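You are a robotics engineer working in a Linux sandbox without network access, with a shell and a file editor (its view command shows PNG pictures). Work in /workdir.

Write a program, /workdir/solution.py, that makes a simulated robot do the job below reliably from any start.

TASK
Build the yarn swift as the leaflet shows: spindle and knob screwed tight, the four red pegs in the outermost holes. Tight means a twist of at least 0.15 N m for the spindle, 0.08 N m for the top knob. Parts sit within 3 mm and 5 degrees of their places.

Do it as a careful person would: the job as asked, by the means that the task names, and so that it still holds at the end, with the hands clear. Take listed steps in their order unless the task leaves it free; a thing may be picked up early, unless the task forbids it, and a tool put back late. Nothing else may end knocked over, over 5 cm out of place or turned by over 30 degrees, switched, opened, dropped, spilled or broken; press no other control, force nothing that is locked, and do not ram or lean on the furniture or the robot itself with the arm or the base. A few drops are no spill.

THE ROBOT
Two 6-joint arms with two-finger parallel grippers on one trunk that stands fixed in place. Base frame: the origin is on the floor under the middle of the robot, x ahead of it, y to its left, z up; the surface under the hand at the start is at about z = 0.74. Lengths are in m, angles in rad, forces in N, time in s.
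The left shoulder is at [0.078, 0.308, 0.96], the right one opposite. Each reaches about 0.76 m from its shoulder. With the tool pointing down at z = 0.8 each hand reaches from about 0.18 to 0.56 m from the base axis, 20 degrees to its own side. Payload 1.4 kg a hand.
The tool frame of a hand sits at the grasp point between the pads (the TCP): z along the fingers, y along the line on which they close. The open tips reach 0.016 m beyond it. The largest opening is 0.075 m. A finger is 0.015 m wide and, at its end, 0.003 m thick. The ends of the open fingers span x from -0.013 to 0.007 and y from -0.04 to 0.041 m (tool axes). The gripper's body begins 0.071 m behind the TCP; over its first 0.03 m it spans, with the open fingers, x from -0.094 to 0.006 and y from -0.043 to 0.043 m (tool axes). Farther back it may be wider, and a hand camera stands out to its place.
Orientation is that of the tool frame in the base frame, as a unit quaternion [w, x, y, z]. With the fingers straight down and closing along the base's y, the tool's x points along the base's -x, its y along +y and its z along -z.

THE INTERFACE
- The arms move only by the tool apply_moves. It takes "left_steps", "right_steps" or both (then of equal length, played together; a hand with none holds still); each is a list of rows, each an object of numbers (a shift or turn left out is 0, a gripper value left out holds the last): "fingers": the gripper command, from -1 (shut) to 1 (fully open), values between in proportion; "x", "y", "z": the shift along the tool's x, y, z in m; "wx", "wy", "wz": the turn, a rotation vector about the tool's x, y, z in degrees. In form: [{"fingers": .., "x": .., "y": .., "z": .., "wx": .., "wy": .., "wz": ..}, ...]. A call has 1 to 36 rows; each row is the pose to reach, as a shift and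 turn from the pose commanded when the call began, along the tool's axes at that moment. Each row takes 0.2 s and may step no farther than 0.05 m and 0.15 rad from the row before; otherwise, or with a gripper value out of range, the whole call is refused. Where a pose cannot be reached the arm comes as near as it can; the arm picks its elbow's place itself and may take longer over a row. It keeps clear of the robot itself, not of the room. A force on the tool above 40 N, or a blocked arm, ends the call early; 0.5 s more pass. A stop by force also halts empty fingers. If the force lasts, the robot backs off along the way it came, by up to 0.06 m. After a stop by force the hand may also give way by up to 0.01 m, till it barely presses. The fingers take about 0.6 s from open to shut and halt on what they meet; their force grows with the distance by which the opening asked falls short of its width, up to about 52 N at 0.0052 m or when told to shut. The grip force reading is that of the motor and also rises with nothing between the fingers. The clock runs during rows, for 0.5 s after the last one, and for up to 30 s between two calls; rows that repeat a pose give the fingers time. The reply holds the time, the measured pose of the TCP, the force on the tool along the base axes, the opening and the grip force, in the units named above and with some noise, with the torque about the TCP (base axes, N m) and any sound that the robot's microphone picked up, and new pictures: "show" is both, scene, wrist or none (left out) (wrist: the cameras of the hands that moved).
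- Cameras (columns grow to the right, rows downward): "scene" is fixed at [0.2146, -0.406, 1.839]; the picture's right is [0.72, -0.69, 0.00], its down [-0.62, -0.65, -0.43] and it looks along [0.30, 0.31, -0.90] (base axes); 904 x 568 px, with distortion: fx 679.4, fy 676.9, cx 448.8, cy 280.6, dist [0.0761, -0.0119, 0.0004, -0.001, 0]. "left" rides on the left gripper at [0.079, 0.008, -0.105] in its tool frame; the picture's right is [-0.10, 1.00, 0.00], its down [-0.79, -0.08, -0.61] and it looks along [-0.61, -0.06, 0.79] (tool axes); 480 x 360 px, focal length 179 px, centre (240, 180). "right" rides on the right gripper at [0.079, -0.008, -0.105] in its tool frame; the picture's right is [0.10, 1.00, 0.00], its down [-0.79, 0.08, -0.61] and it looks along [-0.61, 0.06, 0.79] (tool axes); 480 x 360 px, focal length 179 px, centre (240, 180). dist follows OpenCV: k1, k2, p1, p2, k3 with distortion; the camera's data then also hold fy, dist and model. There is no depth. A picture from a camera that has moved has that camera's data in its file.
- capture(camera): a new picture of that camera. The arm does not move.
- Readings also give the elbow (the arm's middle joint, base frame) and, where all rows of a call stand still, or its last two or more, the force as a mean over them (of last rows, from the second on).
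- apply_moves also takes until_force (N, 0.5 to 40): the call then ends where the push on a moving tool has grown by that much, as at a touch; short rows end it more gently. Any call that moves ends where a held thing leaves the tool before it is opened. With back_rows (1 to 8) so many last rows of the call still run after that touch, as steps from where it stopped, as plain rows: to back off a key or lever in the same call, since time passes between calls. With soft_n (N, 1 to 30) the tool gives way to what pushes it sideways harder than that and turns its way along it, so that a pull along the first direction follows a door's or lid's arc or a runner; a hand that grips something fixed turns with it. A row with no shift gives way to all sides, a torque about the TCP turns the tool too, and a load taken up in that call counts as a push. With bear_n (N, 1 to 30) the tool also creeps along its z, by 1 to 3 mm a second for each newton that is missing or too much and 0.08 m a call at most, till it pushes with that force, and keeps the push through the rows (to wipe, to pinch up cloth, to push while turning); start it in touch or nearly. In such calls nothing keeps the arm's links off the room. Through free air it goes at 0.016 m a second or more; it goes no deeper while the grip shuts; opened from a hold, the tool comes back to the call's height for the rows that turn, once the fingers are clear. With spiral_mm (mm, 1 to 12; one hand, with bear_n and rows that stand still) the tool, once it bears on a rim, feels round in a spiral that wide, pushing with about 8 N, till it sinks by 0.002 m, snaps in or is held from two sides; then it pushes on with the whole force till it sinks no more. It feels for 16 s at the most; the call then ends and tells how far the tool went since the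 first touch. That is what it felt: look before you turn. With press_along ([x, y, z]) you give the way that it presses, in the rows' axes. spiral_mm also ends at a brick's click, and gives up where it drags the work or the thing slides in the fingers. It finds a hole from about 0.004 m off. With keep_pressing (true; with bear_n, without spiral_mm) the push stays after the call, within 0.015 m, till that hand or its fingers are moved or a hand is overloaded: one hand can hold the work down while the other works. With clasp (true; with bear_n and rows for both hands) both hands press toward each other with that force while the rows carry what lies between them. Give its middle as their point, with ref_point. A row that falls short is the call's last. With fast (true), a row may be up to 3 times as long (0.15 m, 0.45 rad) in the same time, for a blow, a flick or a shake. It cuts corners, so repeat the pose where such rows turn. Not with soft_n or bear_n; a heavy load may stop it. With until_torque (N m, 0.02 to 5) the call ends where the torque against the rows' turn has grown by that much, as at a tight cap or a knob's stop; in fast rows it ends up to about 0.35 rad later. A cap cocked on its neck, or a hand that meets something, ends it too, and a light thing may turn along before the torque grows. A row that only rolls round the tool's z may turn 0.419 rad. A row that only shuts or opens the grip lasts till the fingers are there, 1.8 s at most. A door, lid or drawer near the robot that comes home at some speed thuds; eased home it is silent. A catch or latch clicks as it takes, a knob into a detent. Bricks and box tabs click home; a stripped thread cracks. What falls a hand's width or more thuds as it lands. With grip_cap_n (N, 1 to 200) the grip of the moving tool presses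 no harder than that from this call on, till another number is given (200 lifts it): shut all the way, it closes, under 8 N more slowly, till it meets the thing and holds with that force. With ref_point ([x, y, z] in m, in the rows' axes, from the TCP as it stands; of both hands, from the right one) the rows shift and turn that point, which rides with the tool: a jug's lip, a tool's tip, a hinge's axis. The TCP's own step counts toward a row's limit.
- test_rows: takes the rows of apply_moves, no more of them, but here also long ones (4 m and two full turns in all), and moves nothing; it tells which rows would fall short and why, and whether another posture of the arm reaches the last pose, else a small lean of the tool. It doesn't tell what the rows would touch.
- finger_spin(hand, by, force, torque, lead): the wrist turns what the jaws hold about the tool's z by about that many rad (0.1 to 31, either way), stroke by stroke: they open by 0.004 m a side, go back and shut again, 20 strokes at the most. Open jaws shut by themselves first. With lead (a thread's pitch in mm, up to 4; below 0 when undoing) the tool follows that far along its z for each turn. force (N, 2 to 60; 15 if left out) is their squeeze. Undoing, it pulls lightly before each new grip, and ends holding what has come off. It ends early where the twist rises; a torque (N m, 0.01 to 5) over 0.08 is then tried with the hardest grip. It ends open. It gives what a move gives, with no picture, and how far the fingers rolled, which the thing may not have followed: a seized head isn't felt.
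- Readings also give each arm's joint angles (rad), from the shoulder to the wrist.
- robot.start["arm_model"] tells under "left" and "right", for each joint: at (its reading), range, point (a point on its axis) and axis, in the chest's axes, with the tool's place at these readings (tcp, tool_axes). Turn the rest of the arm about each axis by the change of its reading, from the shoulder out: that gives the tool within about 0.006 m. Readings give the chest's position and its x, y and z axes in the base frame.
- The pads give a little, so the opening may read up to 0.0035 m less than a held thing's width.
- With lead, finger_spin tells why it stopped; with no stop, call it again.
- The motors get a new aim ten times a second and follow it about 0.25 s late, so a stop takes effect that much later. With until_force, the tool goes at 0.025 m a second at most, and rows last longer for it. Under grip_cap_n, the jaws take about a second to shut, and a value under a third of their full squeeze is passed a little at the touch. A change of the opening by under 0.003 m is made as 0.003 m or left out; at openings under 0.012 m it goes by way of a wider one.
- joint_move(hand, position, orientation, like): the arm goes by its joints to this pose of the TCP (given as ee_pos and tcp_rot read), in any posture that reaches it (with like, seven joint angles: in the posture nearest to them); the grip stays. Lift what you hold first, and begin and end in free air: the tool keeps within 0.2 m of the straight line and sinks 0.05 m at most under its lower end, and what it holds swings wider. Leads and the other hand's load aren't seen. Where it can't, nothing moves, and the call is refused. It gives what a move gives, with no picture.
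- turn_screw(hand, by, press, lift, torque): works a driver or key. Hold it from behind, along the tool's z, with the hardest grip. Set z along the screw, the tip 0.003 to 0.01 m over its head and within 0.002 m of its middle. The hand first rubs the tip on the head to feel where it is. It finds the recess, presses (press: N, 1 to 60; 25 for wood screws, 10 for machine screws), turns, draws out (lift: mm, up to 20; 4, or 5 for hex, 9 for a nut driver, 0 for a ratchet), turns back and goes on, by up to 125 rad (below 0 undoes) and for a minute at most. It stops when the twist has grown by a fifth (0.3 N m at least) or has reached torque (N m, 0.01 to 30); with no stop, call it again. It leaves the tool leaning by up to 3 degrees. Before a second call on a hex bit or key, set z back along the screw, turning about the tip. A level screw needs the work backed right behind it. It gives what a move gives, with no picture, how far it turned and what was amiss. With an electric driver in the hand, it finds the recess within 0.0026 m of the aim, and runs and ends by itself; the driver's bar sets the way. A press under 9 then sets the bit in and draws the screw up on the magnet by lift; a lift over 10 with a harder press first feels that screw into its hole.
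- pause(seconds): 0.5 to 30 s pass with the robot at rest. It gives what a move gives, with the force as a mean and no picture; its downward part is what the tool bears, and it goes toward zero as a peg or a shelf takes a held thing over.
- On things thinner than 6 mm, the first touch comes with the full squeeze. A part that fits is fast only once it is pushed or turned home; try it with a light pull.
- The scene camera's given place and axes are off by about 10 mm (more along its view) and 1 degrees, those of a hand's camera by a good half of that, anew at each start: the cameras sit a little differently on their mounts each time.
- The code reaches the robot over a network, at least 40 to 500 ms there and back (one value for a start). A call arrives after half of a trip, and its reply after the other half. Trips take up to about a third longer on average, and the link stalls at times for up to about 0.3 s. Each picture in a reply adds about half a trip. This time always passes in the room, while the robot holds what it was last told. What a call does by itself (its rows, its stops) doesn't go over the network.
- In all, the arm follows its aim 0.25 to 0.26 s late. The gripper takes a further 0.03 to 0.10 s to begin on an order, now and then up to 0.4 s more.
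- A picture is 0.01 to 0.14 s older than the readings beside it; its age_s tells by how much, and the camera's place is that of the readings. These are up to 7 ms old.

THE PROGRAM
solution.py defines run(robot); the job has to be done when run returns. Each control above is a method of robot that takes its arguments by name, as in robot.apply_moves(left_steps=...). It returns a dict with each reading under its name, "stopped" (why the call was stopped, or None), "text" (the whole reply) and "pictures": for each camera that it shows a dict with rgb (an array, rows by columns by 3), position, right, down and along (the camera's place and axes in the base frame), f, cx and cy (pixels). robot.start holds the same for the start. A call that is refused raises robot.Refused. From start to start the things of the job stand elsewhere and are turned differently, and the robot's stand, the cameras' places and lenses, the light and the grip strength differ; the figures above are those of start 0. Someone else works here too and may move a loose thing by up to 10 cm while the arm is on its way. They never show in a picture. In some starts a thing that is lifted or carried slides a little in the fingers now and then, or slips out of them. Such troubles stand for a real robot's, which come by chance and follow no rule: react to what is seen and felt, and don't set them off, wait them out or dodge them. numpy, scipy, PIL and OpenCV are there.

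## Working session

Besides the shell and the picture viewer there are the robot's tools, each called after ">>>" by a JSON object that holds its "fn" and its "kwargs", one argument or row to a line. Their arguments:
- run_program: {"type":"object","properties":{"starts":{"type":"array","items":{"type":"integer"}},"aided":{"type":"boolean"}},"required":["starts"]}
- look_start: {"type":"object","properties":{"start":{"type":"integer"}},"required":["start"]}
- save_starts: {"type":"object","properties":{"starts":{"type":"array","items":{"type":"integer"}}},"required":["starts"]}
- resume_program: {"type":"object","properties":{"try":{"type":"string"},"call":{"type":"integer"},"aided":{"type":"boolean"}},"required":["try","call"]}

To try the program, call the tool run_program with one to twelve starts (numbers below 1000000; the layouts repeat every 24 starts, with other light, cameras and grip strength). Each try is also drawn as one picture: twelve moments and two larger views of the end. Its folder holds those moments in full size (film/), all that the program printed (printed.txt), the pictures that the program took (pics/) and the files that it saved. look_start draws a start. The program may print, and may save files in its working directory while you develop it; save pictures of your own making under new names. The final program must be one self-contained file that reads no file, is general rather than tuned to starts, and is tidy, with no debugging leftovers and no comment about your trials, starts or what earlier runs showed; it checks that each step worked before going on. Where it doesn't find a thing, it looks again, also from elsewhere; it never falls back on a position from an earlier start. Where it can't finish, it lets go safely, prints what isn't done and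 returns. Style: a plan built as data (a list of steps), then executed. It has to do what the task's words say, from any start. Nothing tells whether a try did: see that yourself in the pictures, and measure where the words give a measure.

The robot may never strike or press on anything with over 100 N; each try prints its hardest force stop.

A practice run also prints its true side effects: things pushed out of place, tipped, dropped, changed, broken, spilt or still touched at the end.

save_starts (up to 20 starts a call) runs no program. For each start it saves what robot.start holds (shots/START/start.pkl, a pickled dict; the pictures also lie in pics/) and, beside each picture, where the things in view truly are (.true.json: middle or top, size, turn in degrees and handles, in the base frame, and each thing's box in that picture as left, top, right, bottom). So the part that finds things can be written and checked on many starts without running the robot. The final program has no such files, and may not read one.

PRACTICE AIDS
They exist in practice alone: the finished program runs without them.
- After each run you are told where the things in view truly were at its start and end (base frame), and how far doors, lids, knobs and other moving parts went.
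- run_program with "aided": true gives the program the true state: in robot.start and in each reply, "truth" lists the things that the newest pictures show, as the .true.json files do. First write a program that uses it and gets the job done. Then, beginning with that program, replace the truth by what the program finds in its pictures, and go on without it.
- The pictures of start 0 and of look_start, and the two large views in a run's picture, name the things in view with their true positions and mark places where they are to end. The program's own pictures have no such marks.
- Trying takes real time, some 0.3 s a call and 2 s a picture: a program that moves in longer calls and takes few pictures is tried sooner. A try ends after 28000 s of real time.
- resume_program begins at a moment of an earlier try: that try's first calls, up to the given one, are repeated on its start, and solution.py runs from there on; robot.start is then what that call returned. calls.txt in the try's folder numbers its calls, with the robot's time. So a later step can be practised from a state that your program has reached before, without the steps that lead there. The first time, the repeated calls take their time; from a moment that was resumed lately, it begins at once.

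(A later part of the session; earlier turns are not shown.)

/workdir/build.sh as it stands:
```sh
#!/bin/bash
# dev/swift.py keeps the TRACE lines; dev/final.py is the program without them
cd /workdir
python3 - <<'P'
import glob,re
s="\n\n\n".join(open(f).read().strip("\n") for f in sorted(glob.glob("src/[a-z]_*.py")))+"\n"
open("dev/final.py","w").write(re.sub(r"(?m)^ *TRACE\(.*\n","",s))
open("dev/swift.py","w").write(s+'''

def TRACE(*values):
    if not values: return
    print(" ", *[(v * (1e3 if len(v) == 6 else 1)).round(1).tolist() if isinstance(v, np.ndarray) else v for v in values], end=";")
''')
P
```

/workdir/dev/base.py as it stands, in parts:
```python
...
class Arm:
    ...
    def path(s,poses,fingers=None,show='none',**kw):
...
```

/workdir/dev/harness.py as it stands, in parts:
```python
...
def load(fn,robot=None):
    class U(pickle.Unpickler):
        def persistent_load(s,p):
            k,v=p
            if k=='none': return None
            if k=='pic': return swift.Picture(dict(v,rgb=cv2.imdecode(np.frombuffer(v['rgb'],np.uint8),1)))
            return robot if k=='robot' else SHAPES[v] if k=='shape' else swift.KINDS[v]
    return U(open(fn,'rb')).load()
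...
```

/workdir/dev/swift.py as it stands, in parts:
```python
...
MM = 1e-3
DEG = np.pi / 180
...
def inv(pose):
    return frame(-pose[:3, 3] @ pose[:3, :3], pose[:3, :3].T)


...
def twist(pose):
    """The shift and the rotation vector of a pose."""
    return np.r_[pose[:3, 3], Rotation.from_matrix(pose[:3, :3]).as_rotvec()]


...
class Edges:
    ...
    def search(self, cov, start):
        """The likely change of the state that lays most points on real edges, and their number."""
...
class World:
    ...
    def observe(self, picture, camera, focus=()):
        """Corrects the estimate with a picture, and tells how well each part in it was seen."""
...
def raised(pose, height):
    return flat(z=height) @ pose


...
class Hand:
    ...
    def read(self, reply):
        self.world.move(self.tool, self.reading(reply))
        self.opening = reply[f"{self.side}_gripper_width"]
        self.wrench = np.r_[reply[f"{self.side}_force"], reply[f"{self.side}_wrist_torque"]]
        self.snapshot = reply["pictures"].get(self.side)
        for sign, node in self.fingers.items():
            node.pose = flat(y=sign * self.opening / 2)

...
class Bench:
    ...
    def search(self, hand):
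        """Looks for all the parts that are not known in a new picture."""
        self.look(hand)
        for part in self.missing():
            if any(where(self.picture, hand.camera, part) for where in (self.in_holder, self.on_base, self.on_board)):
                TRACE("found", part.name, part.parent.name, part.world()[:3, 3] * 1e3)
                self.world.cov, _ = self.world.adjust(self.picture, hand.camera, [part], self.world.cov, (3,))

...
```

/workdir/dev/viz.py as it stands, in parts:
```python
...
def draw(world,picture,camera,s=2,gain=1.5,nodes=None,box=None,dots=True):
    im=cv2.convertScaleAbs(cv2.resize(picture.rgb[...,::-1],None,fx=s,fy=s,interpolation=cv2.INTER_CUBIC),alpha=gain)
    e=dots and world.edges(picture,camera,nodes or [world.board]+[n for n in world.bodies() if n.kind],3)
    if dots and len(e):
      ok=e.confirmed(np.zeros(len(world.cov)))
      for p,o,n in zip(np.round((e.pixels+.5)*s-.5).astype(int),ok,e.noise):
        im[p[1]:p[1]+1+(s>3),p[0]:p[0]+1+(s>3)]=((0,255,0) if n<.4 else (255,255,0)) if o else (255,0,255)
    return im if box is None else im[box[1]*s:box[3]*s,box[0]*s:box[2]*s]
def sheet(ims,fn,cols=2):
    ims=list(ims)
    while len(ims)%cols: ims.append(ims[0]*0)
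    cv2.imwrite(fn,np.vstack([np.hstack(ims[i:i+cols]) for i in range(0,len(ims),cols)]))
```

>>> {"fn": "resume_program", "kwargs": {
  "try": "062_start104",
  "call": 267,
  "aided": true
}}

```text
start 104: the program ran to its end; ended at 687 s after 42 calls; force stops 0; side effects: none; picture: runs/064_start104/film.png
truly, at the start (base frame, m): studded foot middle [0.485, 0.0, 0.763], turned -90.0 degrees; cross foot middle [0.475, -0.335, 0.758], turned 0.0 degrees; wooden collar middle [0.555, -0.152, 0.768], turned -46.0 degrees; bearing ring middle [0.55, -0.265, 0.752], turned -90.0 degrees; lower arm middle [0.278, 0.0, 0.757], turned -90.0 degrees; upper arm middle [0.338, 0.0, 0.757], turned -90.0 degrees; brass washer middle [0.305, -0.27, 0.758], turned -90.0 degrees; skein peg middle [0.56, 0.325, 0.796], turned -90.0 degrees; skein peg middle [0.49, 0.325, 0.796], turned -90.0 degrees; skein peg middle [0.56, 0.27, 0.796], turned -90.0 degrees; skein peg middle [0.49, 0.27, 0.796], turned -90.0 degrees; spindle middle [0.56, 0.19, 0.788], turned -90.0 degrees; top knob middle [0.45, -0.255, 0.757], turned -90.0 degrees; tea towel middle [0.402, 0.501, 0.76], its own corners [[0.445, 0.488, 0.741], [0.481, 0.608, 0.742], [0.404, 0.588, 0.742], [0.287, 0.444, 0.741]], 24% lying open; work board middle [0.43, 0.0, 0.752], turned -90.0 degrees
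truly, at the end (base frame, m): studded foot middle [0.473, 0.0, 0.764], turned -125.0 degrees; cross foot middle [0.473, -0.001, 0.758], turned -33.0 degrees; wooden collar middle [0.473, 0.0, 0.788], turned -31.0 degrees; bearing ring middle [0.473, 0.0, 0.812], turned -66.0 degrees; lower arm middle [0.473, -0.001, 0.825], turned -90.0 degrees; upper arm middle [0.473, 0.0, 0.825], turned -179.0 degrees; brass washer middle [0.305, -0.27, 0.758], turned -90.0 degrees; skein peg middle [0.56, 0.325, 0.796], turned -90.0 degrees; skein peg middle [0.49, 0.325, 0.796], turned -90.0 degrees; skein peg middle [0.56, 0.27, 0.796], turned -90.0 degrees; skein peg middle [0.49, 0.27, 0.796], turned -90.0 degrees; spindle middle [0.473, 0.0, 0.808], turned 175.0 degrees; top knob middle [0.45, -0.255, 0.757], turned -90.0 degrees; work board middle [0.43, 0.0, 0.752], turned -90.0 degrees; tea towel middle [0.402, 0.501, 0.76], its own corners [[0.445, 0.488, 0.741], [0.481, 0.608, 0.742], [0.404, 0.588, 0.742], [0.287, 0.444, 0.741]], 24% lying open; swift leaflet middle [0.737, -0.325, 0.873], turned -90.0 degrees
6@288/35s 7@309/67s
```

```bash
cd /workdir; echo 062_start109 233 8 > tmp/case
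```

```text
(no output)
```

>>> {"fn": "resume_program", "kwargs": {
  "try": "062_start109",
  "call": 233,
  "aided": true
}}

```text
start 109: the program ran to its end; ended at 1343 s after 215 calls; force stops 0; side effects: none; picture: runs/065_start109/film.png
truly, at the start (base frame, m): studded foot middle [0.489, 0.056, 0.763], turned -90.0 degrees; cross foot middle [0.427, -0.303, 0.758], turned 17.0 degrees; wooden collar middle [0.563, -0.145, 0.768], turned -90.0 degrees; bearing ring middle [0.553, -0.21, 0.752], turned -90.0 degrees; lower arm middle [0.282, 0.057, 0.757], turned -90.0 degrees; upper arm middle [0.342, 0.057, 0.757], turned -90.0 degrees; brass washer middle [0.308, -0.213, 0.758], turned -90.0 degrees; skein peg middle [0.566, 0.38, 0.796], turned -90.0 degrees; skein peg middle [0.496, 0.381, 0.796], turned -90.0 degrees; skein peg middle [0.566, 0.325, 0.796], turned -90.0 degrees; skein peg middle [0.496, 0.326, 0.796], turned -90.0 degrees; spindle middle [0.565, 0.245, 0.788], turned -90.0 degrees; top knob middle [0.453, -0.199, 0.757], turned -90.0 degrees; tea towel middle [0.402, 0.551, 0.76], its own corners [[0.445, 0.538, 0.741], [0.481, 0.658, 0.742], [0.404, 0.638, 0.742], [0.287, 0.494, 0.741]], 24% lying open; work board middle [0.434, 0.056, 0.752], turned -90.0 degrees
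truly, at the end (base frame, m): studded foot middle [0.49, 0.056, 0.764], turned -92.0 degrees; cross foot middle [0.49, 0.056, 0.758], turned -1.0 degrees; wooden collar middle [0.489, 0.055, 0.788], turned -71.0 degrees; bearing ring middle [0.49, 0.055, 0.812], turned -62.0 degrees; lower arm middle [0.49, 0.056, 0.825], turned -91.0 degrees; upper arm middle [0.564, 0.082, 0.777], turned -84.0 degrees; brass washer middle [0.308, -0.213, 0.758], turned -90.0 degrees; skein peg middle [0.567, 0.38, 0.796], turned -90.0 degrees; skein peg middle [0.497, 0.381, 0.796], turned -90.0 degrees; skein peg middle [0.566, 0.325, 0.796], turned -90.0 degrees; skein peg middle [0.496, 0.326, 0.796], turned -90.0 degrees; spindle middle [0.49, 0.056, 0.808], turned -139.0 degrees; top knob middle [0.453, -0.199, 0.757], turned -90.0 degrees; tea towel middle [0.402, 0.551, 0.76], its own corners [[0.445, 0.538, 0.741], [0.481, 0.658, 0.742], [0.404, 0.638, 0.742], [0.287, 0.494, 0.741]], 24% lying open
!! 7 @301 the upper arm is not where it was in fit>bring>take>reach>sight>expect [([564, 82, 777], -84.0, 178)]
!! 7 @348 not found: upper arm in recover>find [([564, 82, 777], -84.0, 178)]
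!! 7 @396 not found: upper arm in recover>find [([564, 82, 777], -84.0, 178)]
!! 7 @444 not found: upper arm in recover>find [([564, 82, 777], -84.0, 178)]
GAVE UP at lay the upper arm into the lower one
LEFT
6@299/273s 7@444/672s
```

```bash
cd /workdir; echo 062_start106 424 15 > tmp/case
```

```text
(no output)
```

>>> {"fn": "resume_program", "kwargs": {
  "try": "062_start106",
  "call": 424,
  "aided": true
}}

```text
start 106: the program ran to its end; ended at 1098 s after 29 calls; force stops 0; side effects: none; picture: runs/066_start106/film.png
truly, at the start (base frame, m): studded foot middle [0.491, 0.0, 0.763], turned -90.0 degrees; cross foot middle [0.481, -0.335, 0.758], turned 0.0 degrees; wooden collar middle [0.577, -0.099, 0.768], turned -174.0 degrees; bearing ring middle [0.44, -0.422, 0.744], turned -174.0 degrees; lower arm middle [0.284, 0.001, 0.757], turned -90.0 degrees; upper arm middle [0.344, 0.001, 0.757], turned -90.0 degrees; brass washer middle [0.311, -0.269, 0.758], turned -90.0 degrees; skein peg middle [0.567, 0.325, 0.796], turned -90.0 degrees; skein peg middle [0.497, 0.325, 0.796], turned -90.0 degrees; skein peg middle [0.567, 0.27, 0.796], turned -90.0 degrees; skein peg middle [0.497, 0.27, 0.796], turned -90.0 degrees; spindle middle [0.567, 0.19, 0.788], turned -90.0 degrees; top knob middle [0.456, -0.255, 0.757], turned -90.0 degrees; tea towel middle [0.402, 0.501, 0.76], its own corners [[0.445, 0.488, 0.741], [0.481, 0.608, 0.742], [0.404, 0.588, 0.742], [0.287, 0.444, 0.741]], 24% lying open; work board middle [0.436, 0.0, 0.752], turned -90.0 degrees; swift leaflet middle [0.738, -0.312, 0.873], turned -93.0 degrees
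truly, at the end (base frame, m): studded foot middle [0.415, 0.12, 0.764], turned -95.0 degrees; cross foot middle [0.415, 0.12, 0.758], turned -4.0 degrees; wooden collar middle [0.414, 0.12, 0.788], turned -159.0 degrees; lower arm middle [0.414, 0.12, 0.825], turned -93.0 degrees; upper arm middle [0.414, 0.12, 0.825], turned 179.0 degrees; skein peg middle [0.567, 0.325, 0.796], turned -90.0 degrees; skein peg middle [0.497, 0.325, 0.796], turned -90.0 degrees; skein peg middle [0.567, 0.27, 0.796], turned -90.0 degrees; skein peg middle [0.406, -0.069, 0.868], turned -137.0 degrees; top knob middle [0.415, 0.12, 0.848], turned -58.0 degrees; work board middle [0.437, 0.001, 0.752], turned -90.0 degrees; swift leaflet middle [0.738, -0.312, 0.873], turned -93.0 degrees
14@453/58s
```

```bash
cd /workdir; cut -c1-420 runs/065_start109/trace.txt | head -60
```

```text
== 6 put the lower arm on @233 t=0
  STRAYED upper arm;   look[237] 0.79
   look[238] 0.78
  STRAYED upper arm;   look[239] 0.80
  found lower arm board [-94.5, -18.0, 18.3];  carry left 1.83 False;  STRAYED upper arm;   look[240] 0.92 lower arm 136 0.99
   look[241] 0.92 lower arm 162 0.99
   look[242] 0.89 lower arm 175 0.94
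   look[244] 0.91 lower arm 116 0.97 err[-1, 0, 1]t0/1
   look[245] 0.58 studded foot 104 0.87 lower arm 166 0.87 err[-1, 1, 1]t0/1
  STRAYED lower arm;   look[246] 0.59 studded foot 105 0.91 lower arm 166 0.88 err[0, 1, 1]t2/2
   look[247] 0.60 studded foot 107 0.91 lower arm 167 0.88 err[0, 1, 1]t2/1
   look[248] 0.60 studded foot 106 0.90 lower arm 166 0.89 err[0, 1, 1]t2/2
   look[249] 0.60 studded foot 109 0.89 lower arm 167 0.89 err[-1, 1, 1]t2/1
  D;   look[251] 0.59 studded foot 106 0.90 lower arm 167 0.89 err[-1, 1, 1]t2/1
  49.4(1.9,-0.7);  P;  49.7(2.1,-0.7);  P;  49.9(0.3,0.3);  R;   look[255] 0.59 studded foot 103 0.89 lower arm 166 0.90 err[0, 1, 1]t1/1
  49.7(0.3,0.0);  P;  48.8(0.6,-0.5);  P;  48.8(0.7,-0.6);  R;   look[259] 0.61 studded foot 206 0.75 lower arm 220 0.55 err[-2, 1, 0]t2/2
   look[260] 0.59 studded foot 107 0.86 lower arm 164 0.88 err[-1, 1, 0]t2/2
  witness [0.6, -1.3, 50.4, -14.4, -20.3, -3.0];  48.8(0.6,-1.3);  P;  48.0(0.8,-0.2);  P;  48.1(0.1,-1.8);  R;   look[264] 0.59 studded foot 108 0.88 lower arm 164 0.87 err[-1, 0, 1]t2/2
  49.4(0.2,-0.8);  P;  48.6(0.6,-0.6);  P;  48.5(-0.6,-2.1);  R;   look[268] 0.59 studded foot 107 0.88 lower arm 164 0.86 err[-1, 1, 1]t2/2
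  49.2(0.2,-0.6);  P;  48.3(1.0,-0.1);  P;  48.1(-0.9,-2.2);  R;   look[272] 0.59 studded foot 109 0.88 lower arm 164 0.85 err[-1, 1, 1]t2/2
  49.0(0.5,-0.5);  P;  48.3(0.6,-1.4);  P;  48.2(-0.4,-0.2);  R;  STRAYED studded foot;   look[276] 0.57 studded foot 203 0.75 lower arm 216 0.54 err[1, -1, 0]t2/2
   look[277] 0.54 studded foot 108 0.85 lower arm 163 0.83 err[1, 0, 0]t2/2
  witness [-0.6, -0.1, 50.6, -20.2, -17.6, -1.5];  48.8(-0.6,-0.1);  P;  48.3(-1.0,-1.8);  P;  48.1(-2.8,1.6);  R;   look[281] 0.57 studded foot 113 0.82 lower arm 165 0.84 err[2, 1, 1]t0/0
  50.2(-2.8,1.7);  P;  49.3(-3.8,-0.6);  P;  48.9(-2.1,1.3);  R;   look[285] 0.58 studded foot 108 0.86 lower arm 165 0.84 err[1, 1, 1]t0/0
  50.5(-1.8,1.1);  P;  49.5(-0.6,1.3);  P;  49.1(0.1,1.4);  R;   look[289] 0.58 studded foot 107 0.85 lower arm 165 0.85 err[1, 0, 1]t1/1
  50.2(0.2,1.0);  P;  30.3(-1.5,1.4);  D;  22.1(-0.6,0.2);  D;  STRAYED lower arm;   look[293] 0.43 studded foot 133 0.68 lower arm 160 0.53 err[2, 0, 0]t1/3
  21.7(0.6,-0.2);  P;  1.7(-0.1,-0.7);  D;   look[296] 0.46 studded foot 179 0.69 lower arm 157 0.56 err[1, 0, 0]t1/1
  0.3(0.8,-0.8);   look[299] 0.58 studded foot 377 0.79 lower arm 181 0.90
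  left [0.7, 0.6, 1.0, 11.6, -7.8, -13.7] 181 0.9;
   truth [([490, 56, 825], -91.0, 0)] foot [([490, 56, 764], -92.0, 0)] studd [0, 0, -1] lower [0, 0, 0]

== 7 lay the upper arm into the lower one @299 t=273
  carry left 1.72 False;   look[301] 0.61 upper arm 181 0.00
!! 7 @301 the upper arm is not where it was in fit>bring>take>reach>sight>expect [([564, 82, 777], -84.0, 178)]

== 7 lay the upper arm into the lower one @301 t=278
   look[305] 0.97
   look[306] 0.95
   look[307] 0.75
   look[308] 0.92
   look[309] 0.79
   look[311] 0.84
   look[312] 0.81
   look[313] 0.88
   look[315] 0.81
   look[317] 0.73
   look[318] 0.74
   look[320] 0.94
   look[321] 0.93
   look[322] 0.82
   look[323] 0.86
   look[324] 0.74
   look[326] 0.83
   look[327] 0.86
   look[328] 0.92
   look[330] 0.86
   look[332] 0.89
   look[333] 0.90
   look[335] 0.62
```

View /workdir/runs/065_start109/film.png

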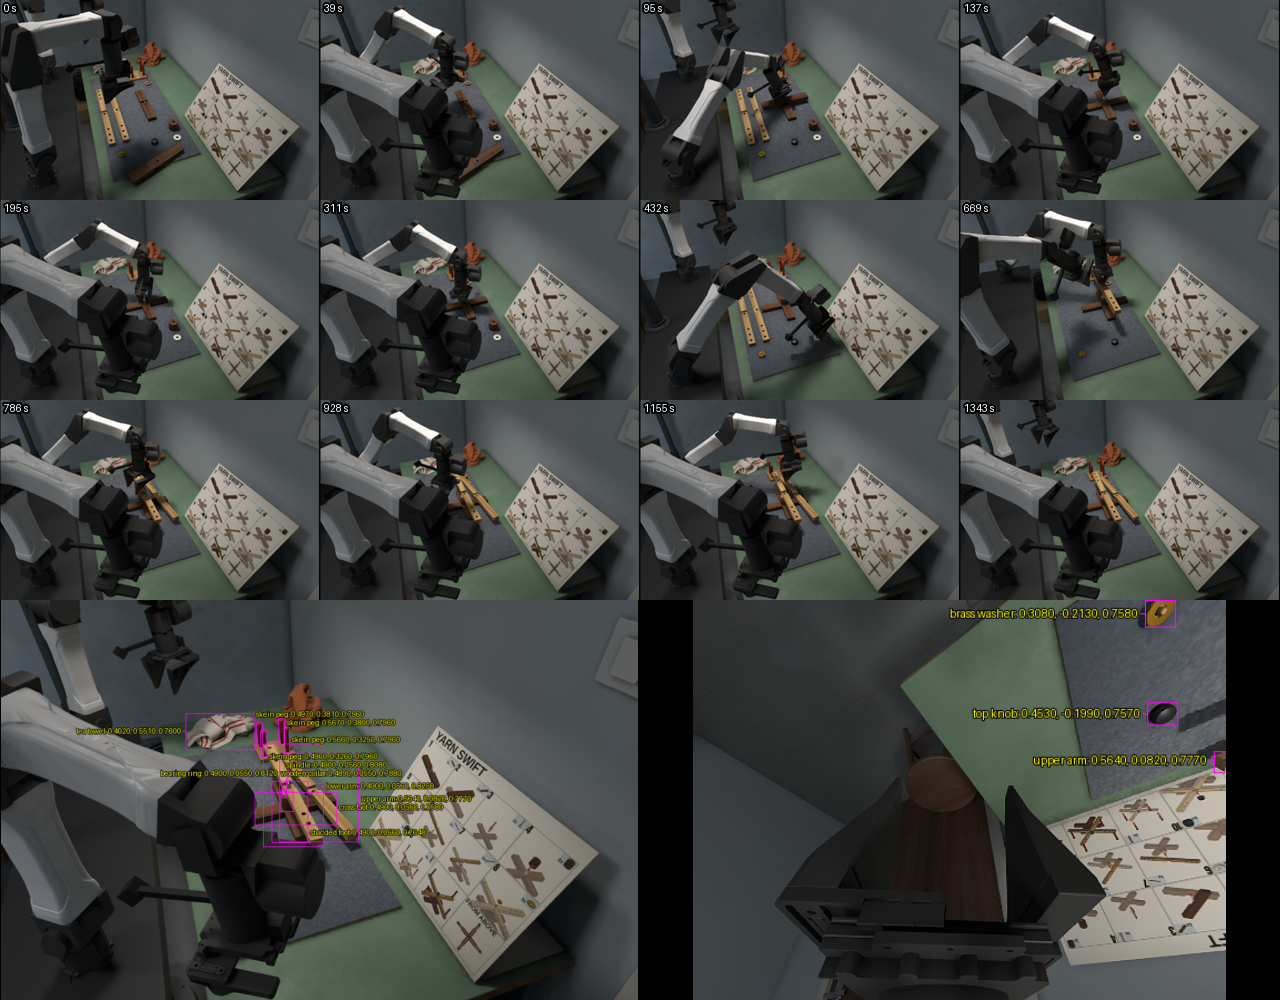

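```bash
cd /workdir; cat > tmp/e5.py <<'E'
import sys; sys.path.insert(0,'dev'); from rep import rep
rep('''        """Grips a part, which centres it between the fingers, and lifts it a little."""
        world, hold = self.world, inv(part.world()) @ pose
''','''        """Grips a part, which centres it between the fingers, and lifts it a little.

        A bar that lies on other things is gripped higher, so that they are not taken along.
        """
        piled = not part.kind.round and part.world()[2, 3] > 7 * MM
        world, hold = self.world, inv(part.world()) @ raised(pose, 4 * MM * piled)
''')
E
python3 tmp/e5.py && ./build.sh && python3 dev/lint.py; sed -n 160,185p runs/062_start111/trace.txt | cut -c1-330; echo 062_start109 233 8 > tmp/case
```

```text
2197 lines
== 7 lay the upper arm into the lower one @314 t=669
   look[317] 0.85
   look[318] 0.87
   look[319] 0.92
  found upper arm board [-132.5, -54.7, 0.0];  carry left 1.23 False;   look[320] 0.93 upper arm 227 1.00
   look[321] 0.90 upper arm 260 1.00
   look[322] 0.92 upper arm 230 0.99
   look[324] 0.89 upper arm 206 0.99 err[-1, -1, 0]t0/1
   look[325] 0.78 lower arm 321 0.82 upper arm 166 0.27 err[-7, -1, 20]t30/1
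  RECONSIDERED upper arm [-11.5, -0.5, -18.7, -12.6, 549.9, -3.8] -102.0 179.0;   look[325] 0.91 upper arm 147 1.00 err[0, -1, 0]t30/31
!! 7 @325 the left arm does not reach far enough in fit>bring>place>sink>poise>glide>follow>follow [([441, 51, 867], 2.0, 30)]

== 7 lay the upper arm into the lower one @325 t=696
  STRAYED upper arm;   look[328] 0.79 upper arm 132 0.36 err[-17, 17, 14]t19/34
  RECONSIDERED upper arm [-11.7, 0.1, -2.0, 1.0, 268.3, 3.8] -86.0 55.0;   look[328] 0.88 upper arm 142 0.78 err[-12, 12, 6]t19/19
   look[329] 0.70 upper arm 142 0.29 err[-13, 13, -10]t17/1
   look[330] 0.69 upper arm 142 0.30 err[-14, 13, -9]t17/1
   look[331] 0.68 upper arm 142 0.30 err[-14, 14, -9]t17/1
   look[332] 0.69 upper arm 140 0.32 err[-14, 14, -10]t16/1
  D;  60.8(8.7,-7.5);  D;   look[335] 0.69 upper arm 141 0.33 err[-13, 13, -10]t15/2
  59.4(7.6,-6.1);  P;  62.4(0.0,-6.0);  D;   look[338] 0.71 upper arm 141 0.37 err[-14, 12, -10]t15/2
  62.3(0.1,-6.1);  P;  61.5(-3.0,-2.2);  P;  60.0(-5.0,0.5);  R;   look[342] 0.69 upper arm 143 0.34 err[-13, 13, -10]t17/0
  60.2(-5.7,0.2);  P;  59.0(-5.1,1.8);  P;  57.3(-5.2,2.1);  R;   look[347] 0.41 upper arm 181 0.10 err[-12, 10, -5]t17/2
   look[348] 0.70 upper arm 146 0.30 err[-12, 11, -7]t17/1
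  witness [-2.1, -1.6, 62.3, 1.8, 17.2, -6.9];  60.7(-2.1,-1.6);  P;  62.6(-0.3,0.3);  P;  60.5(-2.4,1.9);  R;  64.0(-2.6,0.4);  D;  60.5(-3.6,0.7);  D;   look[354] 0.69 upper arm 144 0.34 err[-13, 12, -7]t17/1
  60.3(-3.4,0.8);  P;  61.2(-2.1,1.9);  P;  60.9(-2.2,1.8);  R;   look[358] 0.69 upper arm 142 0.33 err[-12, 11, -6]t16/0
```

>>> {"fn": "resume_program", "kwargs": {
  "try": "062_start109",
  "call": 233,
  "aided": true
}}

```text
start 109: the program ran to its end; ended at 791 s after 115 calls; force stops 0; side effects: none; picture: runs/067_start109/film.png
truly, at the start (base frame, m): studded foot middle [0.489, 0.056, 0.763], turned -90.0 degrees; cross foot middle [0.427, -0.303, 0.758], turned 17.0 degrees; wooden collar middle [0.563, -0.145, 0.768], turned -90.0 degrees; bearing ring middle [0.553, -0.21, 0.752], turned -90.0 degrees; lower arm middle [0.282, 0.057, 0.757], turned -90.0 degrees; upper arm middle [0.342, 0.057, 0.757], turned -90.0 degrees; brass washer middle [0.308, -0.213, 0.758], turned -90.0 degrees; skein peg middle [0.566, 0.38, 0.796], turned -90.0 degrees; skein peg middle [0.496, 0.381, 0.796], turned -90.0 degrees; skein peg middle [0.566, 0.325, 0.796], turned -90.0 degrees; skein peg middle [0.496, 0.326, 0.796], turned -90.0 degrees; spindle middle [0.565, 0.245, 0.788], turned -90.0 degrees; top knob middle [0.453, -0.199, 0.757], turned -90.0 degrees; tea towel middle [0.402, 0.551, 0.76], its own corners [[0.445, 0.538, 0.741], [0.481, 0.658, 0.742], [0.404, 0.638, 0.742], [0.287, 0.494, 0.741]], 24% lying open; work board middle [0.434, 0.056, 0.752], turned -90.0 degrees
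truly, at the end (base frame, m): studded foot middle [0.489, 0.056, 0.764], turned -92.0 degrees; cross foot middle [0.489, 0.056, 0.758], turned -1.0 degrees; wooden collar middle [0.49, 0.056, 0.788], turned -71.0 degrees; lower arm middle [0.49, 0.056, 0.825], turned -81.0 degrees; upper arm middle [0.49, 0.056, 0.825], turned 9.0 degrees; brass washer middle [0.308, -0.213, 0.758], turned -90.0 degrees; skein peg middle [0.566, 0.38, 0.796], turned -90.0 degrees; skein peg middle [0.496, 0.381, 0.796], turned -90.0 degrees; skein peg middle [0.566, 0.325, 0.796], turned -90.0 degrees; skein peg middle [0.496, 0.326, 0.796], turned -90.0 degrees; spindle middle [0.489, 0.056, 0.808], turned -139.0 degrees; top knob middle [0.453, -0.199, 0.757], turned -90.0 degrees; work board middle [0.434, 0.056, 0.752], turned -90.0 degrees; swift leaflet middle [0.745, -0.29, 0.873], turned -90.0 degrees
!! 7 @268 the lower arm is not where it was in fit>bring>place>sink>sight>expect [([488, 56, 826], -90.0, 3)]
!! 7 @281 the lower arm is not where it was in fit>bring>place>sink>sight>expect [([489, 57, 825], -87.0, 0)]
6@254/43s 7@348/262s
```

```bash
cd /workdir; awk '/^== 7/{f=1} f' runs/067_start109/trace.txt | cut -c1-260 | head -70
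```

```text
== 7 lay the upper arm into the lower one @254 t=43
  carry left 1.72 False;   look[255] 0.93 upper arm 164 1.00
   look[256] 0.92 upper arm 129 1.00
   look[257] 0.90 upper arm 122 0.89
   look[259] 0.93 upper arm 99 0.99 err[0, 1, 2]t0/3
   look[260] 0.89 lower arm 317 0.80 upper arm 82 0.95 err[-3, 0, 2]t1/3
   look[261] 0.88 lower arm 309 0.78 upper arm 81 0.95 err[-3, 1, 1]t3/0
  D;  23.7(1.8,-2.6);  D;   look[264] 0.87 lower arm 314 0.77 upper arm 82 0.96 err[-3, 0, 2]t4/1
  24.6(2.5,-1.0);  P;  23.8(-0.1,-1.6);  P;  18.8(-0.2,-0.1);  D;  STRAYED upper arm;   look[268] 0.58 lower arm 327 0.30 upper arm 80 0.93 err[-2, 2, 1]t4/1
!! 7 @268 the lower arm is not where it was in fit>bring>place>sink>sight>expect [([488, 56, 826], -90.0, 3)]

== 7 lay the upper arm into the lower one @268 t=69
   look[271] 0.71
  found lower arm studded foot [53.6, 0.2, 68.3];  carry left 0.52 False;   look[272] 0.88 lower arm 321 0.79 upper arm 83 0.94 err[-3, 0, 1]t4/1
   look[273] 0.87 lower arm 311 0.79 upper arm 83 0.95 err[-3, 0, 1]t3/0
  D;  25.3(-0.2,-0.1);  D;  17.9(0.3,-0.2);  D;  STRAYED lower arm;   look[277] 0.84 lower arm 337 0.78 upper arm 81 0.94 err[-2, 1, 0]t4/1
  16.2(0.0,-1.7);  P;  18.1(0.7,-2.2);  P;  17.8(1.1,-1.0);  R;   look[281] 0.40 lower arm 328 0.03 upper arm 80 0.91 err[-2, 1, 1]t3/4
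!! 7 @281 the lower arm is not where it was in fit>bring>place>sink>sight>expect [([489, 57, 825], -87.0, 0)]

== 7 lay the upper arm into the lower one @281 t=100
   look[284] 0.69
  found lower arm studded foot [54.6, 0.6, 68.1];   look[285] 0.91 upper arm 93 0.94 err[-1, 1, 2]t2/4
   look[286] 0.91 upper arm 93 0.97 err[-1, 0, 1]t3/0
   look[287] 0.92 upper arm 95 0.98 err[-1, 1, 1]t3/0
  D;  11.0(-0.9,-0.5);  D;  1.6(0.2,-1.1);  D;   look[291] 0.87 upper arm 98 0.98 err[-1, 1, 1]t3/0
  1.4(1.5,-0.8);   look[295] 0.96
  found upper arm board [-92.1, -2.8, 0.0];  carry left 1.73 False;   look[296] 0.91 upper arm 165 1.00
   look[297] 0.94 upper arm 144 1.00
   look[298] 0.90 upper arm 118 0.96
   look[300] 0.95 upper arm 116 0.98 err[0, 1, 2]t0/5
   look[301] 0.88 lower arm 315 0.80 upper arm 85 0.95 err[-3, 1, 2]t1/5
   look[302] 0.90 lower arm 305 0.82 upper arm 81 0.95 err[-3, 1, 1]t4/1
   look[303] 0.89 lower arm 306 0.81 upper arm 79 0.95 err[-3, 1, 1]t5/0
  D;  24.0(-0.6,0.8);  D;  16.2(-0.8,-0.5);  D;  STRAYED lower arm;   look[307] 0.91 lower arm 338 0.87 upper arm 78 0.94 err[-3, 1, 2]t6/1
  16.2(-1.2,-0.5);  P;  18.7(-0.1,1.1);  P;  18.9(-0.1,1.5);  R;  STRAYED lower arm;   look[311] 0.88 lower arm 306 0.83 upper arm 79 0.92 err[-4, 1, 1]t3/4
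  16.6(0.5,0.8);  P;  16.1(0.7,-0.0);  P;  13.0(-0.2,-0.1);  D;  STRAYED lower arm;   look[315] 0.89 lower arm 302 0.81 upper arm 80 0.93 err[-3, 1, 2]t5/0
  12.9(-0.1,0.7);  P;  15.8(0.3,-0.6);  D;  STRAYED lower arm;   look[318] 0.90 lower arm 308 0.83 upper arm 83 0.95 err[-4, 1, 2]t5/0
  17.0(0.3,-0.3);  P;  14.4(0.4,0.6);  D;  STRAYED lower arm;   look[321] 0.90 lower arm 300 0.82 upper arm 79 0.94 err[-3, 1, 2]t3/2
  14.0(0.7,1.0);  P;  13.6(0.2,0.0);  P;  13.4(-1.0,-1.2);  R;  STRAYED lower arm;   look[325] 0.87 lower arm 306 0.76 upper arm 80 0.94 err[-4, 0, 1]t5/0
  12.8(-0.8,-0.7);  P;  14.5(-0.9,-1.7);  P;  14.7(-0.0,0.0);  R;  STRAYED lower arm;   look[329] 0.83 lower arm 135 0.87 upper arm 163 0.81 err[-2, 0, 1]t5/1
   look[330] 0.90 lower arm 298 0.84 upper arm 81 0.95 err[-3, 1, 1]t5/0
  witness [1.0, -0.3, 17.2, -2.1, 3.6, -10.7];  16.2(1.0,-0.3);  P;  15.6(0.5,0.1);  P;  15.1(0.5,-1.6);  R;   look[334] 0.88 lower arm 297 0.79 upper arm 79 0.95 err[-3, 0, 1]t5/0
  13.4(-1.0,0.3);  P;  11.3(0.2,1.6);  P;  14.4(0.7,-2.3);  D;  STRAYED lower arm;   look[338] 0.89 lower arm 314 0.83 upper arm 79 0.96 err[-3, 1, 1]t6/1
  15.2(1.2,-1.1);  P;  12.8(0.2,1.0);  P;  12.6(-0.0,1.1);  R;  STRAYED lower arm;   look[342] 0.89 lower arm 294 0.82 upper arm 77 0.92 err[-3, 0, 1]t3/5
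  10.3(-0.4,0.4);  P;  4.6(-0.9,0.5);  D;   look[345] 0.88 lower arm 305 0.82 upper arm 70 0.96 err[-3, 1, 0]t5/0
  -0.2(-0.4,0.2);   look[348] 0.91 lower arm 429 0.89 upper arm 109 0.98
  left [0.1, 0.2, -0.3, 16.0, -0.1, -3.6] 109 0.98;
   truth [([490, 56, 825], 9.0, 0)] foot [([489, 56, 764], -92.0, 0)] studd [-1, 1, -1] upper [-2, 1, 0]
6@254/43s 7@348/262s
```

```bash
cd /workdir; export OMP_NUM_THREADS=1 OPENBLAS_NUM_THREADS=1; cat dev/viz.py | head -40; cat > tmp/t.py <<'E'
import sys,glob;sys.path.insert(0,'/workdir/dev')
from harness import *
from swift import *
import swift as S
from viz import *
S.TRACE=lambda *a:None
ims=[]
for n in (298,300,301,303):
    W,pic,cam,focus=load(f'/workdir/runs/067_start109/obs/{n:04d}.pkl');k=next(k for k in W.nodes if k.name=='upper arm')
    a=twist(k.world())[3:];seen=W.observe(pic,cam,focus)
    R=k.world()[:3,:3];print(n,'pitch',np.arcsin(R[2,0])/DEG,'roll',np.arcsin(R[2,1])/DEG,'tool in part',inv(k.world())@cam.parent.world()@np.array([0,0,0,1000.]),np.sqrt(np.diag(W.cov)[k.states])*1e3)
    ims.append(draw(W,pic,cam,1.5,2.0,nodes=[k],dots=True).copy())
sheet(ims,'/workdir/tmp/w.png',2)
E
python3 tmp/t.py
```

```text
import cv2,numpy as np
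def draw(world,picture,camera,s=2,gain=1.5,nodes=None,box=None,dots=True):
    im=cv2.convertScaleAbs(cv2.resize(picture.rgb[...,::-1],None,fx=s,fy=s,interpolation=cv2.INTER_CUBIC),alpha=gain)
    e=dots and world.edges(picture,camera,nodes or [world.board]+[n for n in world.bodies() if n.kind],3)
    if dots and len(e):
      ok=e.confirmed(np.zeros(len(world.cov)))
      for p,o,n in zip(np.round((e.pixels+.5)*s-.5).astype(int),ok,e.noise):
        im[p[1]:p[1]+1+(s>3),p[0]:p[0]+1+(s>3)]=((0,255,0) if n<.4 else (255,255,0)) if o else (255,0,255)
    return im if box is None else im[box[1]*s:box[3]*s,box[0]*s:box[2]*s]
def sheet(ims,fn,cols=2):
    ims=list(ims)
    while len(ims)%cols: ims.append(ims[0]*0)
    cv2.imwrite(fn,np.vstack([np.hstack(ims[i:i+cols]) for i in range(0,len(ims),cols)]))
298 pitch -0.027227691472318617 roll -0.0014266019275576706 tool in part [ -31.34    0.97   18.85 1000.  ] [0.1  0.06 0.03 0.35 0.31 0.56]
300 pitch 0.5879441097733824 roll -4.784381219585497 tool in part [ -33.1     0.13   17.49 1000.  ] [0.34 0.2  0.31 6.79 1.93 2.86]
301 pitch 0.9511169524653794 roll -4.58127256804599 tool in part [ -33.24    0.11   17.46 1000.  ] [0.27 0.2  0.25 5.31 1.52 2.74]
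303 pitch -0.34926352066138283 roll 0.06792510529536212 tool in part [ -33.32    0.12   17.47 1000.  ] [0.22 0.19 0.22 3.87 1.28 2.69]
```

View /workdir/tmp/w.png

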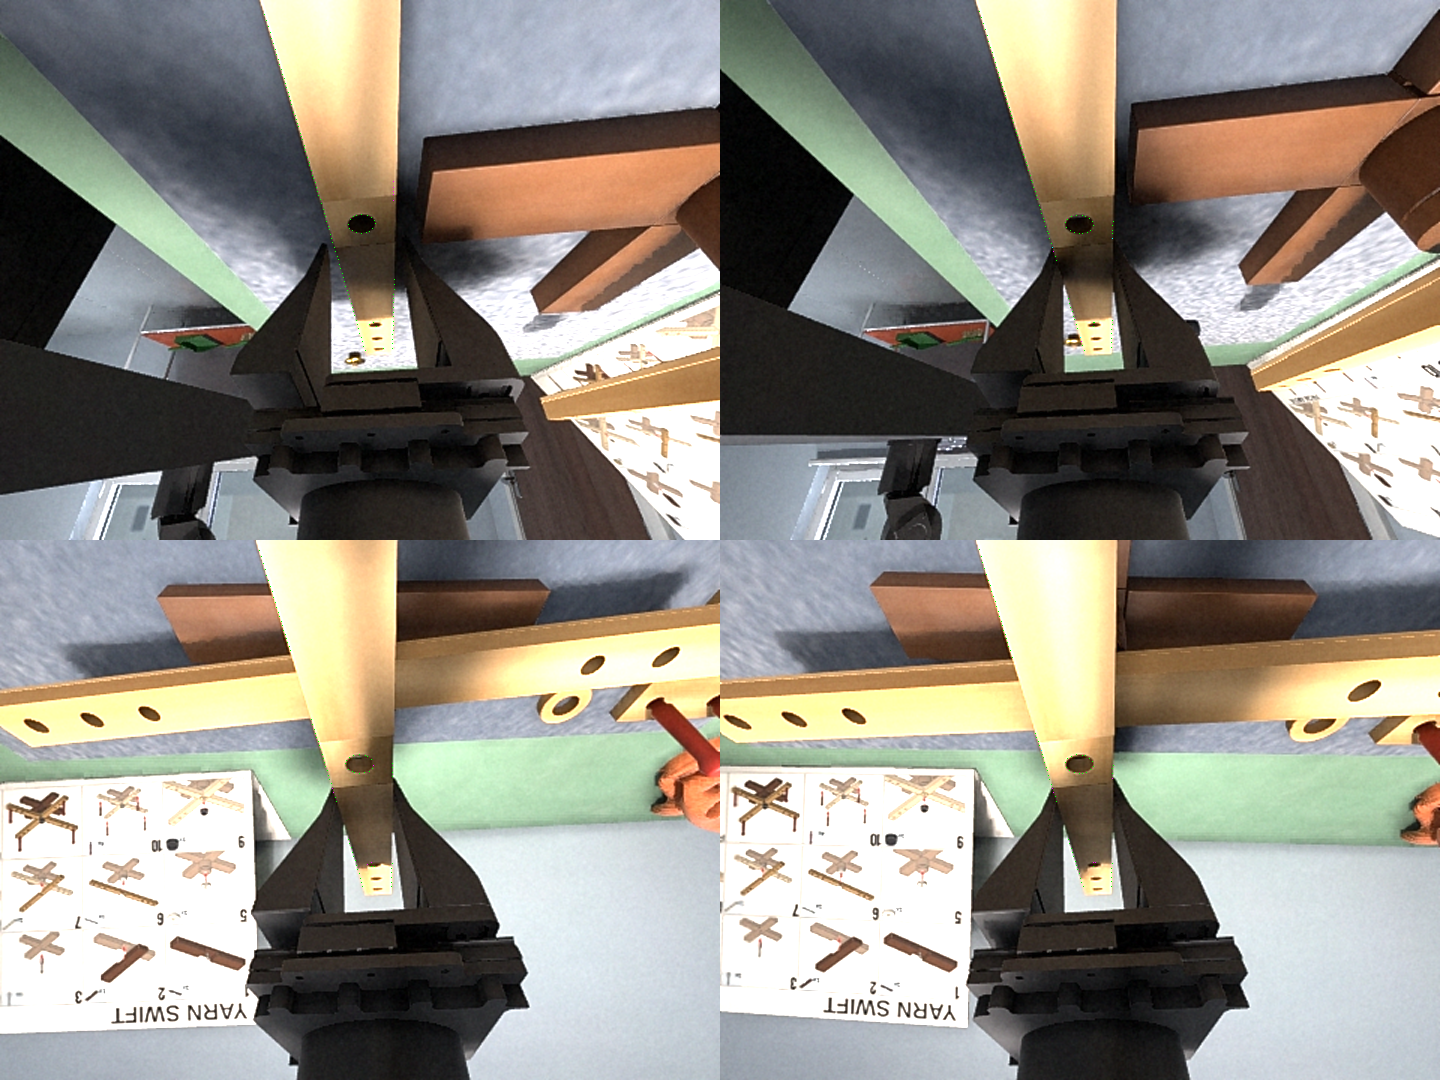

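```bash
cd /workdir; export OMP_NUM_THREADS=1 OPENBLAS_NUM_THREADS=1; cat > dev/rolls.py <<'E'
"""for each bar taken: roll of the tool against the bar before the grip, true/estimated tilt after lift and at the seat"""
import sys,glob,re;sys.path.insert(0,'/workdir/dev')
from harness import *
from swift import *
for d in sorted(g for p in sys.argv[1:] for g in glob.glob(f'/workdir/runs/{p}*')):
    try: txt=open(d+'/trace.txt').read()
    except: continue
    out=[]
    for k,name in ((1,'cross foot'),(6,'lower arm'),(7,'upper arm')):
        blocks=re.findall(r'== %d .*?@(\d+).*?\n(.*?)(?=\n== |\Z)'%k,txt,re.S)
        if not blocks: continue
        b=blocks[0][1];L=re.findall(r'look\[(\d+)\][^\n]*?'+name+r' \d+ [\d.]+( err\[[^\]]*\]t(\d+)/(\d+))?',b)
        i=next((i for i,l in enumerate(L) if l[1]),None)
        if not i: continue
        W,pic,cam,focus=load(f'{d}/obs/{int(L[i-1][0]):04d}.pkl');p=next(q for q in W.nodes if q.name==name)
        R=(inv(p.world())@cam.parent.world());roll=np.arcsin(R[2,1])/DEG
        nxt=re.search(r'== %d .*?@(\d+)'%(k+1),txt);calls=int(nxt[1])-int(blocks[0][0]) if nxt else -1
        out.append('%s r%+3.0f x%+3.0f lift %s/%s seat %s/%s n%d c%d'%(name[0],roll,R[0,3]*1e3,L[i][2],L[i][3],*(L[min(i+2,len(L)-1)][2:4]),len(blocks),calls))
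    print(d[-7:],' | '.join(out))
E
python3 dev/rolls.py 058 059 060 2>&1 | cut -c1-170
```

```text
tart155 
tart159 c r +0 x+41 lift 0/0 seat 0/0 n1 c18 | l r -0 x-32 lift 0/1 seat 0/0 n1 c28 | u r -0 x-32 lift 1/1 seat 1/1 n1 c19
tart160 c r -0 x-42 lift 0/1 seat 1/1 n1 c29 | l r +0 x-33 lift 0/1 seat 1/0 n1 c23 | u r +0 x-32 lift 0/0 seat 0/1 n1 c23
tart161 c r +0 x+42 lift 0/0 seat 0/0 n1 c15 | l r +0 x-34 lift 0/0 seat 1/1 n1 c17 | u r -0 x-31 lift 0/0 seat 0/0 n1 c24
tart162 c r -0 x-35 lift 1/0 seat 0/0 n1 c20 | l r +0 x-34 lift 0/0 seat 1/0 n1 c15 | u r +0 x-35 lift 0/1 seat 0/1 n1 c23
tart163 l r -0 x-34 lift 0/0 seat 1/0 n1 c16 | u r -0 x-32 lift 1/1 seat 1/0 n1 c22
tart164 l r +0 x-36 lift 0/1 seat 1/0 n1 c18 | u r -0 x-38 lift 0/1 seat 1/0 n1 c25
tart165 c r +0 x+43 lift 0/0 seat 0/0 n1 c28 | l r -0 x-33 lift 0/0 seat 1/0 n1 c16 | u r -0 x-31 lift 0/0 seat 0/0 n1 c31
tart166 c r -0 x+41 lift 0/1 seat 0/1 n1 c24 | l r -0 x-34 lift 0/0 seat 0/0 n1 c23 | u r -0 x+51 lift 0/0 seat 0/0 n1 c24
tart167 c r -0 x-42 lift 0/0 seat 0/0 n1 c19 | l r +0 x+36 lift 0/0 seat 0/0 n1 c18 | u r -0 x-30 lift 0/1 seat 1/1 n2 c27
tart168 c r +0 x+42 lift 0/1 seat 1/0 n1 c19 | l r -0 x+38 lift 0/1 seat 1/1 n1 c30 | u r -0 x+54 lift 0/2 seat 1/1 n1 c23
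tart169 c r -0 x-41 lift 0/1 seat 0/0 n1 c16 | l r +0 x-37 lift 0/0 seat 1/0 n1 c30 | u r +0 x-36 lift 0/0 seat 1/1 n1 c36
tart170 c r -0 x+41 lift 0/0 seat 0/0 n1 c15 | l r -0 x-35 lift 0/1 seat 0/1 n2 c38 | u r -0 x+52 lift 0/0 seat 0/0 n1 c18
tart168 c r -0 x+40 lift 0/1 seat 0/0 n1 c22 | u r -0 x+38 lift 0/2 seat 2/1 n1 c22
tart171 c r -0 x-40 lift 0/0 seat 0/0 n1 c18 | l r -0 x-32 lift 0/0 seat 0/0 n1 c16 | u r +0 x-32 lift 0/0 seat 0/0 n1 c20
tart172 c r -0 x+41 lift 0/1 seat 0/0 n1 c16 | l r +0 x-34 lift 0/0 seat 0/0 n1 c23 | u r +0 x-31 lift 0/0 seat 1/0 n1 c15
tart174 c r -1 x+43 lift 0/1 seat 1/0 n1 c14 | l r -0 x-34 lift 0/1 seat 0/0 n1 c49 | u r -0 x+34 lift 0/1 seat 2/1 n1 c52
tart175 c r -0 x+41 lift 0/1 seat 1/1 n1 c27 | l r -0 x+36 lift 0/0 seat 1/1 n1 c17 | u r +0 x+52 lift 0/1 seat 0/1 n1 c32
tart176 c r -0 x+56 lift 0/1 seat 1/0 n1 c15 | l r +0 x-35 lift 0/1 seat 1/0 n1 c17 | u r -0 x-34 lift 0/1 seat 1/0 n1 c49
tart177 c r -0 x+41 lift 0/0 seat 0/0 n1 c17 | l r +0 x+36 lift 0/0 seat 1/1 n1 c19 | u r +0 x-37 lift 0/0 seat 0/0 n1 c19
tart178 c r -0 x+41 lift 0/1 seat 0/0 n1 c18 | l r +0 x-37 lift 0/0 seat 1/1 n1 c14 | u r +0 x-36 lift 0/0 seat 1/1 n1 c31
tart179 c r -0 x+41 lift 0/0 seat 0/0 n1 c19 | l r -0 x+35 lift 0/1 seat 1/0 n1 c30 | u r +0 x-31 lift 0/0 seat 1/1 n2 c26
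tart180 c r +0 x+41 lift 1/1 seat 1/0 n1 c17 | l r +0 x-31 lift 0/0 seat 0/0 n1 c16 | u r +0 x-31 lift 0/1 seat 1/0 n2 c50
tart181 c r -0 x-37 lift 0/2 seat 3/1 n1 c21 | l r -0 x+35 lift 1/1 seat 1/0 n1 c18 | u r -0 x+51 lift 0/1 seat 2/1 n1 c26
tart182 c r +0 x+46 lift 0/1 seat 0/0 n1 c42 | l r -0 x-34 lift 1/0 seat 0/0 n1 c22 | u r +0 x-33 lift 0/1 seat 0/0 n2 c35
```

```bash
cd /workdir; export OMP_NUM_THREADS=1 OPENBLAS_NUM_THREADS=1; python3 dev/rolls.py 03 04 050 051 052 054 055 056 057 062 2>&1 > tmp/rolls.txt; wc -l tmp/rolls.txt; grep -E "r *[-+]([3-9]|1[0-9])" tmp/rolls.txt | cut -c1-170
```

```text
93 tmp/rolls.txt
```

```bash
cd /workdir; tail -14 tmp/rolls.txt | cut -c1-170; grep -c "| u" tmp/rolls.txt;  python3 dev/rolls.py 065 067 064; grep -n "ROLLS\|roll" src/*.py | cut -c1-170
```

```text
tart157 c r +0 x-37 lift 0/1 seat 0/0 n1 c21 | l r +0 x+36 lift 0/1 seat 1/0 n1 c16 | u r +0 x+35 lift 0/2 seat 3/1 n1 c24
tart158 c r +0 x+44 lift 0/1 seat 1/1 n1 c22 | l r -0 x-33 lift 0/0 seat 0/0 n1 c18 | u r -0 x-35 lift 0/1 seat 1/0 n1 c18
tart100 c r -0 x+41 lift 0/0 seat 0/0 n4 c-1
tart101 c r -0 x+44 lift 0/1 seat 1/0 n1 c19
tart102 c r +0 x+44 lift 0/1 seat 1/0 n1 c14 | l r -1 x-32 lift 0/0 seat 1/1 n1 c18 | u r +0 x-31 lift 0/0 seat 1/0 n1 c23
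tart103 c r -0 x-56 lift 0/0 seat 0/1 n1 c17 | l r +0 x+36 lift 0/1 seat 0/1 n4 c-1
tart104 c r -0 x+56 lift 0/1 seat 0/0 n1 c20 | l r +0 x-34 lift 0/1 seat 0/1 n4 c-1
tart105 c r -0 x+40 lift 0/0 seat 0/0 n1 c17 | l r +0 x-36 lift 0/1 seat 1/0 n1 c21 | u r -0 x-36 lift 0/1 seat 1/1 n1 c30
tart106 c r +0 x+40 lift 1/1 seat 1/1 n2 c29 | l r +0 x-36 lift 0/0 seat 1/0 n1 c15 | u r +0 x-51 lift 0/0 seat 1/0 n1 c17
tart107 c r +0 x+42 lift 0/0 seat 0/0 n1 c32 | l r -0 x+36 lift 0/1 seat 0/1 n3 c35 | u r +0 x-31 lift 0/0 seat 0/0 n2 c34
tart108 c r +0 x+41 lift 4/4 seat 0/0 n1 c39
tart109 l r +0 x+35 lift 0/0 seat 0/0 n4 c-1
tart110 c r +0 x+45 lift 0/1 seat 0/0 n1 c32 | l r -0 x-33 lift 0/0 seat 1/0 n1 c18 | u r +0 x-33 lift 2/2 seat 1/0 n1 c26
tart111 c r -0 x+41 lift 0/0 seat 0/0 n1 c18 | l r -0 x-32 lift 0/1 seat 0/1 n4 c85 | u r -0 x-29 lift 0/1 seat 0/1 n4 c-1
56
tart104 l r +0 x-36 lift 0/1 seat 1/0 n1 c21 | u r -0 x-35 lift 0/1 seat 0/1 n1 c-1
tart109 l r -0 x+36 lift 0/1 seat 2/2 n1 c66
tart109 l r +0 x+35 lift 0/0 seat 0/0 n1 c21 | u r +0 x-30 lift 0/3 seat 3/0 n3 c-1
src/d_hands.py:116:        orientation = np.roll(Rotation.from_matrix(pose[:3, :3]).as_quat(), 1).tolist()
src/e_planning.py:7:ROLLS = np.array([0, 5, -5, 10, -10, 15, -15]) * DEG
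src/e_planning.py:109:def holding(grip, lean, offset=0, roll=0):
src/e_planning.py:110:    """The tool's pose in the frame of a part that it holds. A roll lasts only till the fingers close."""
src/e_planning.py:113:    pivot = frame(np.array([offset, 0, waist + abs(np.sin(roll)) * grip.opening / MM / 2]) * MM, rx(roll))
src/e_planning.py:152:    def __init__(self, hands, kind, pose, room, rise, rolls=(0,), only=None):
src/e_planning.py:154:        holds = np.array([[holding(kind.grip, *way, roll) for roll in rolls] for way in ways])
src/e_planning.py:156:        awkward = np.add.outer(costs, np.repeat(np.square(rolls) / (7 * DEG) ** 2, len(turns(kind))))
src/e_planning.py:192:    start = Holds(first, kind, part.world(), room, 0.03, (0,) if kind.round else ROLLS, hold)
```

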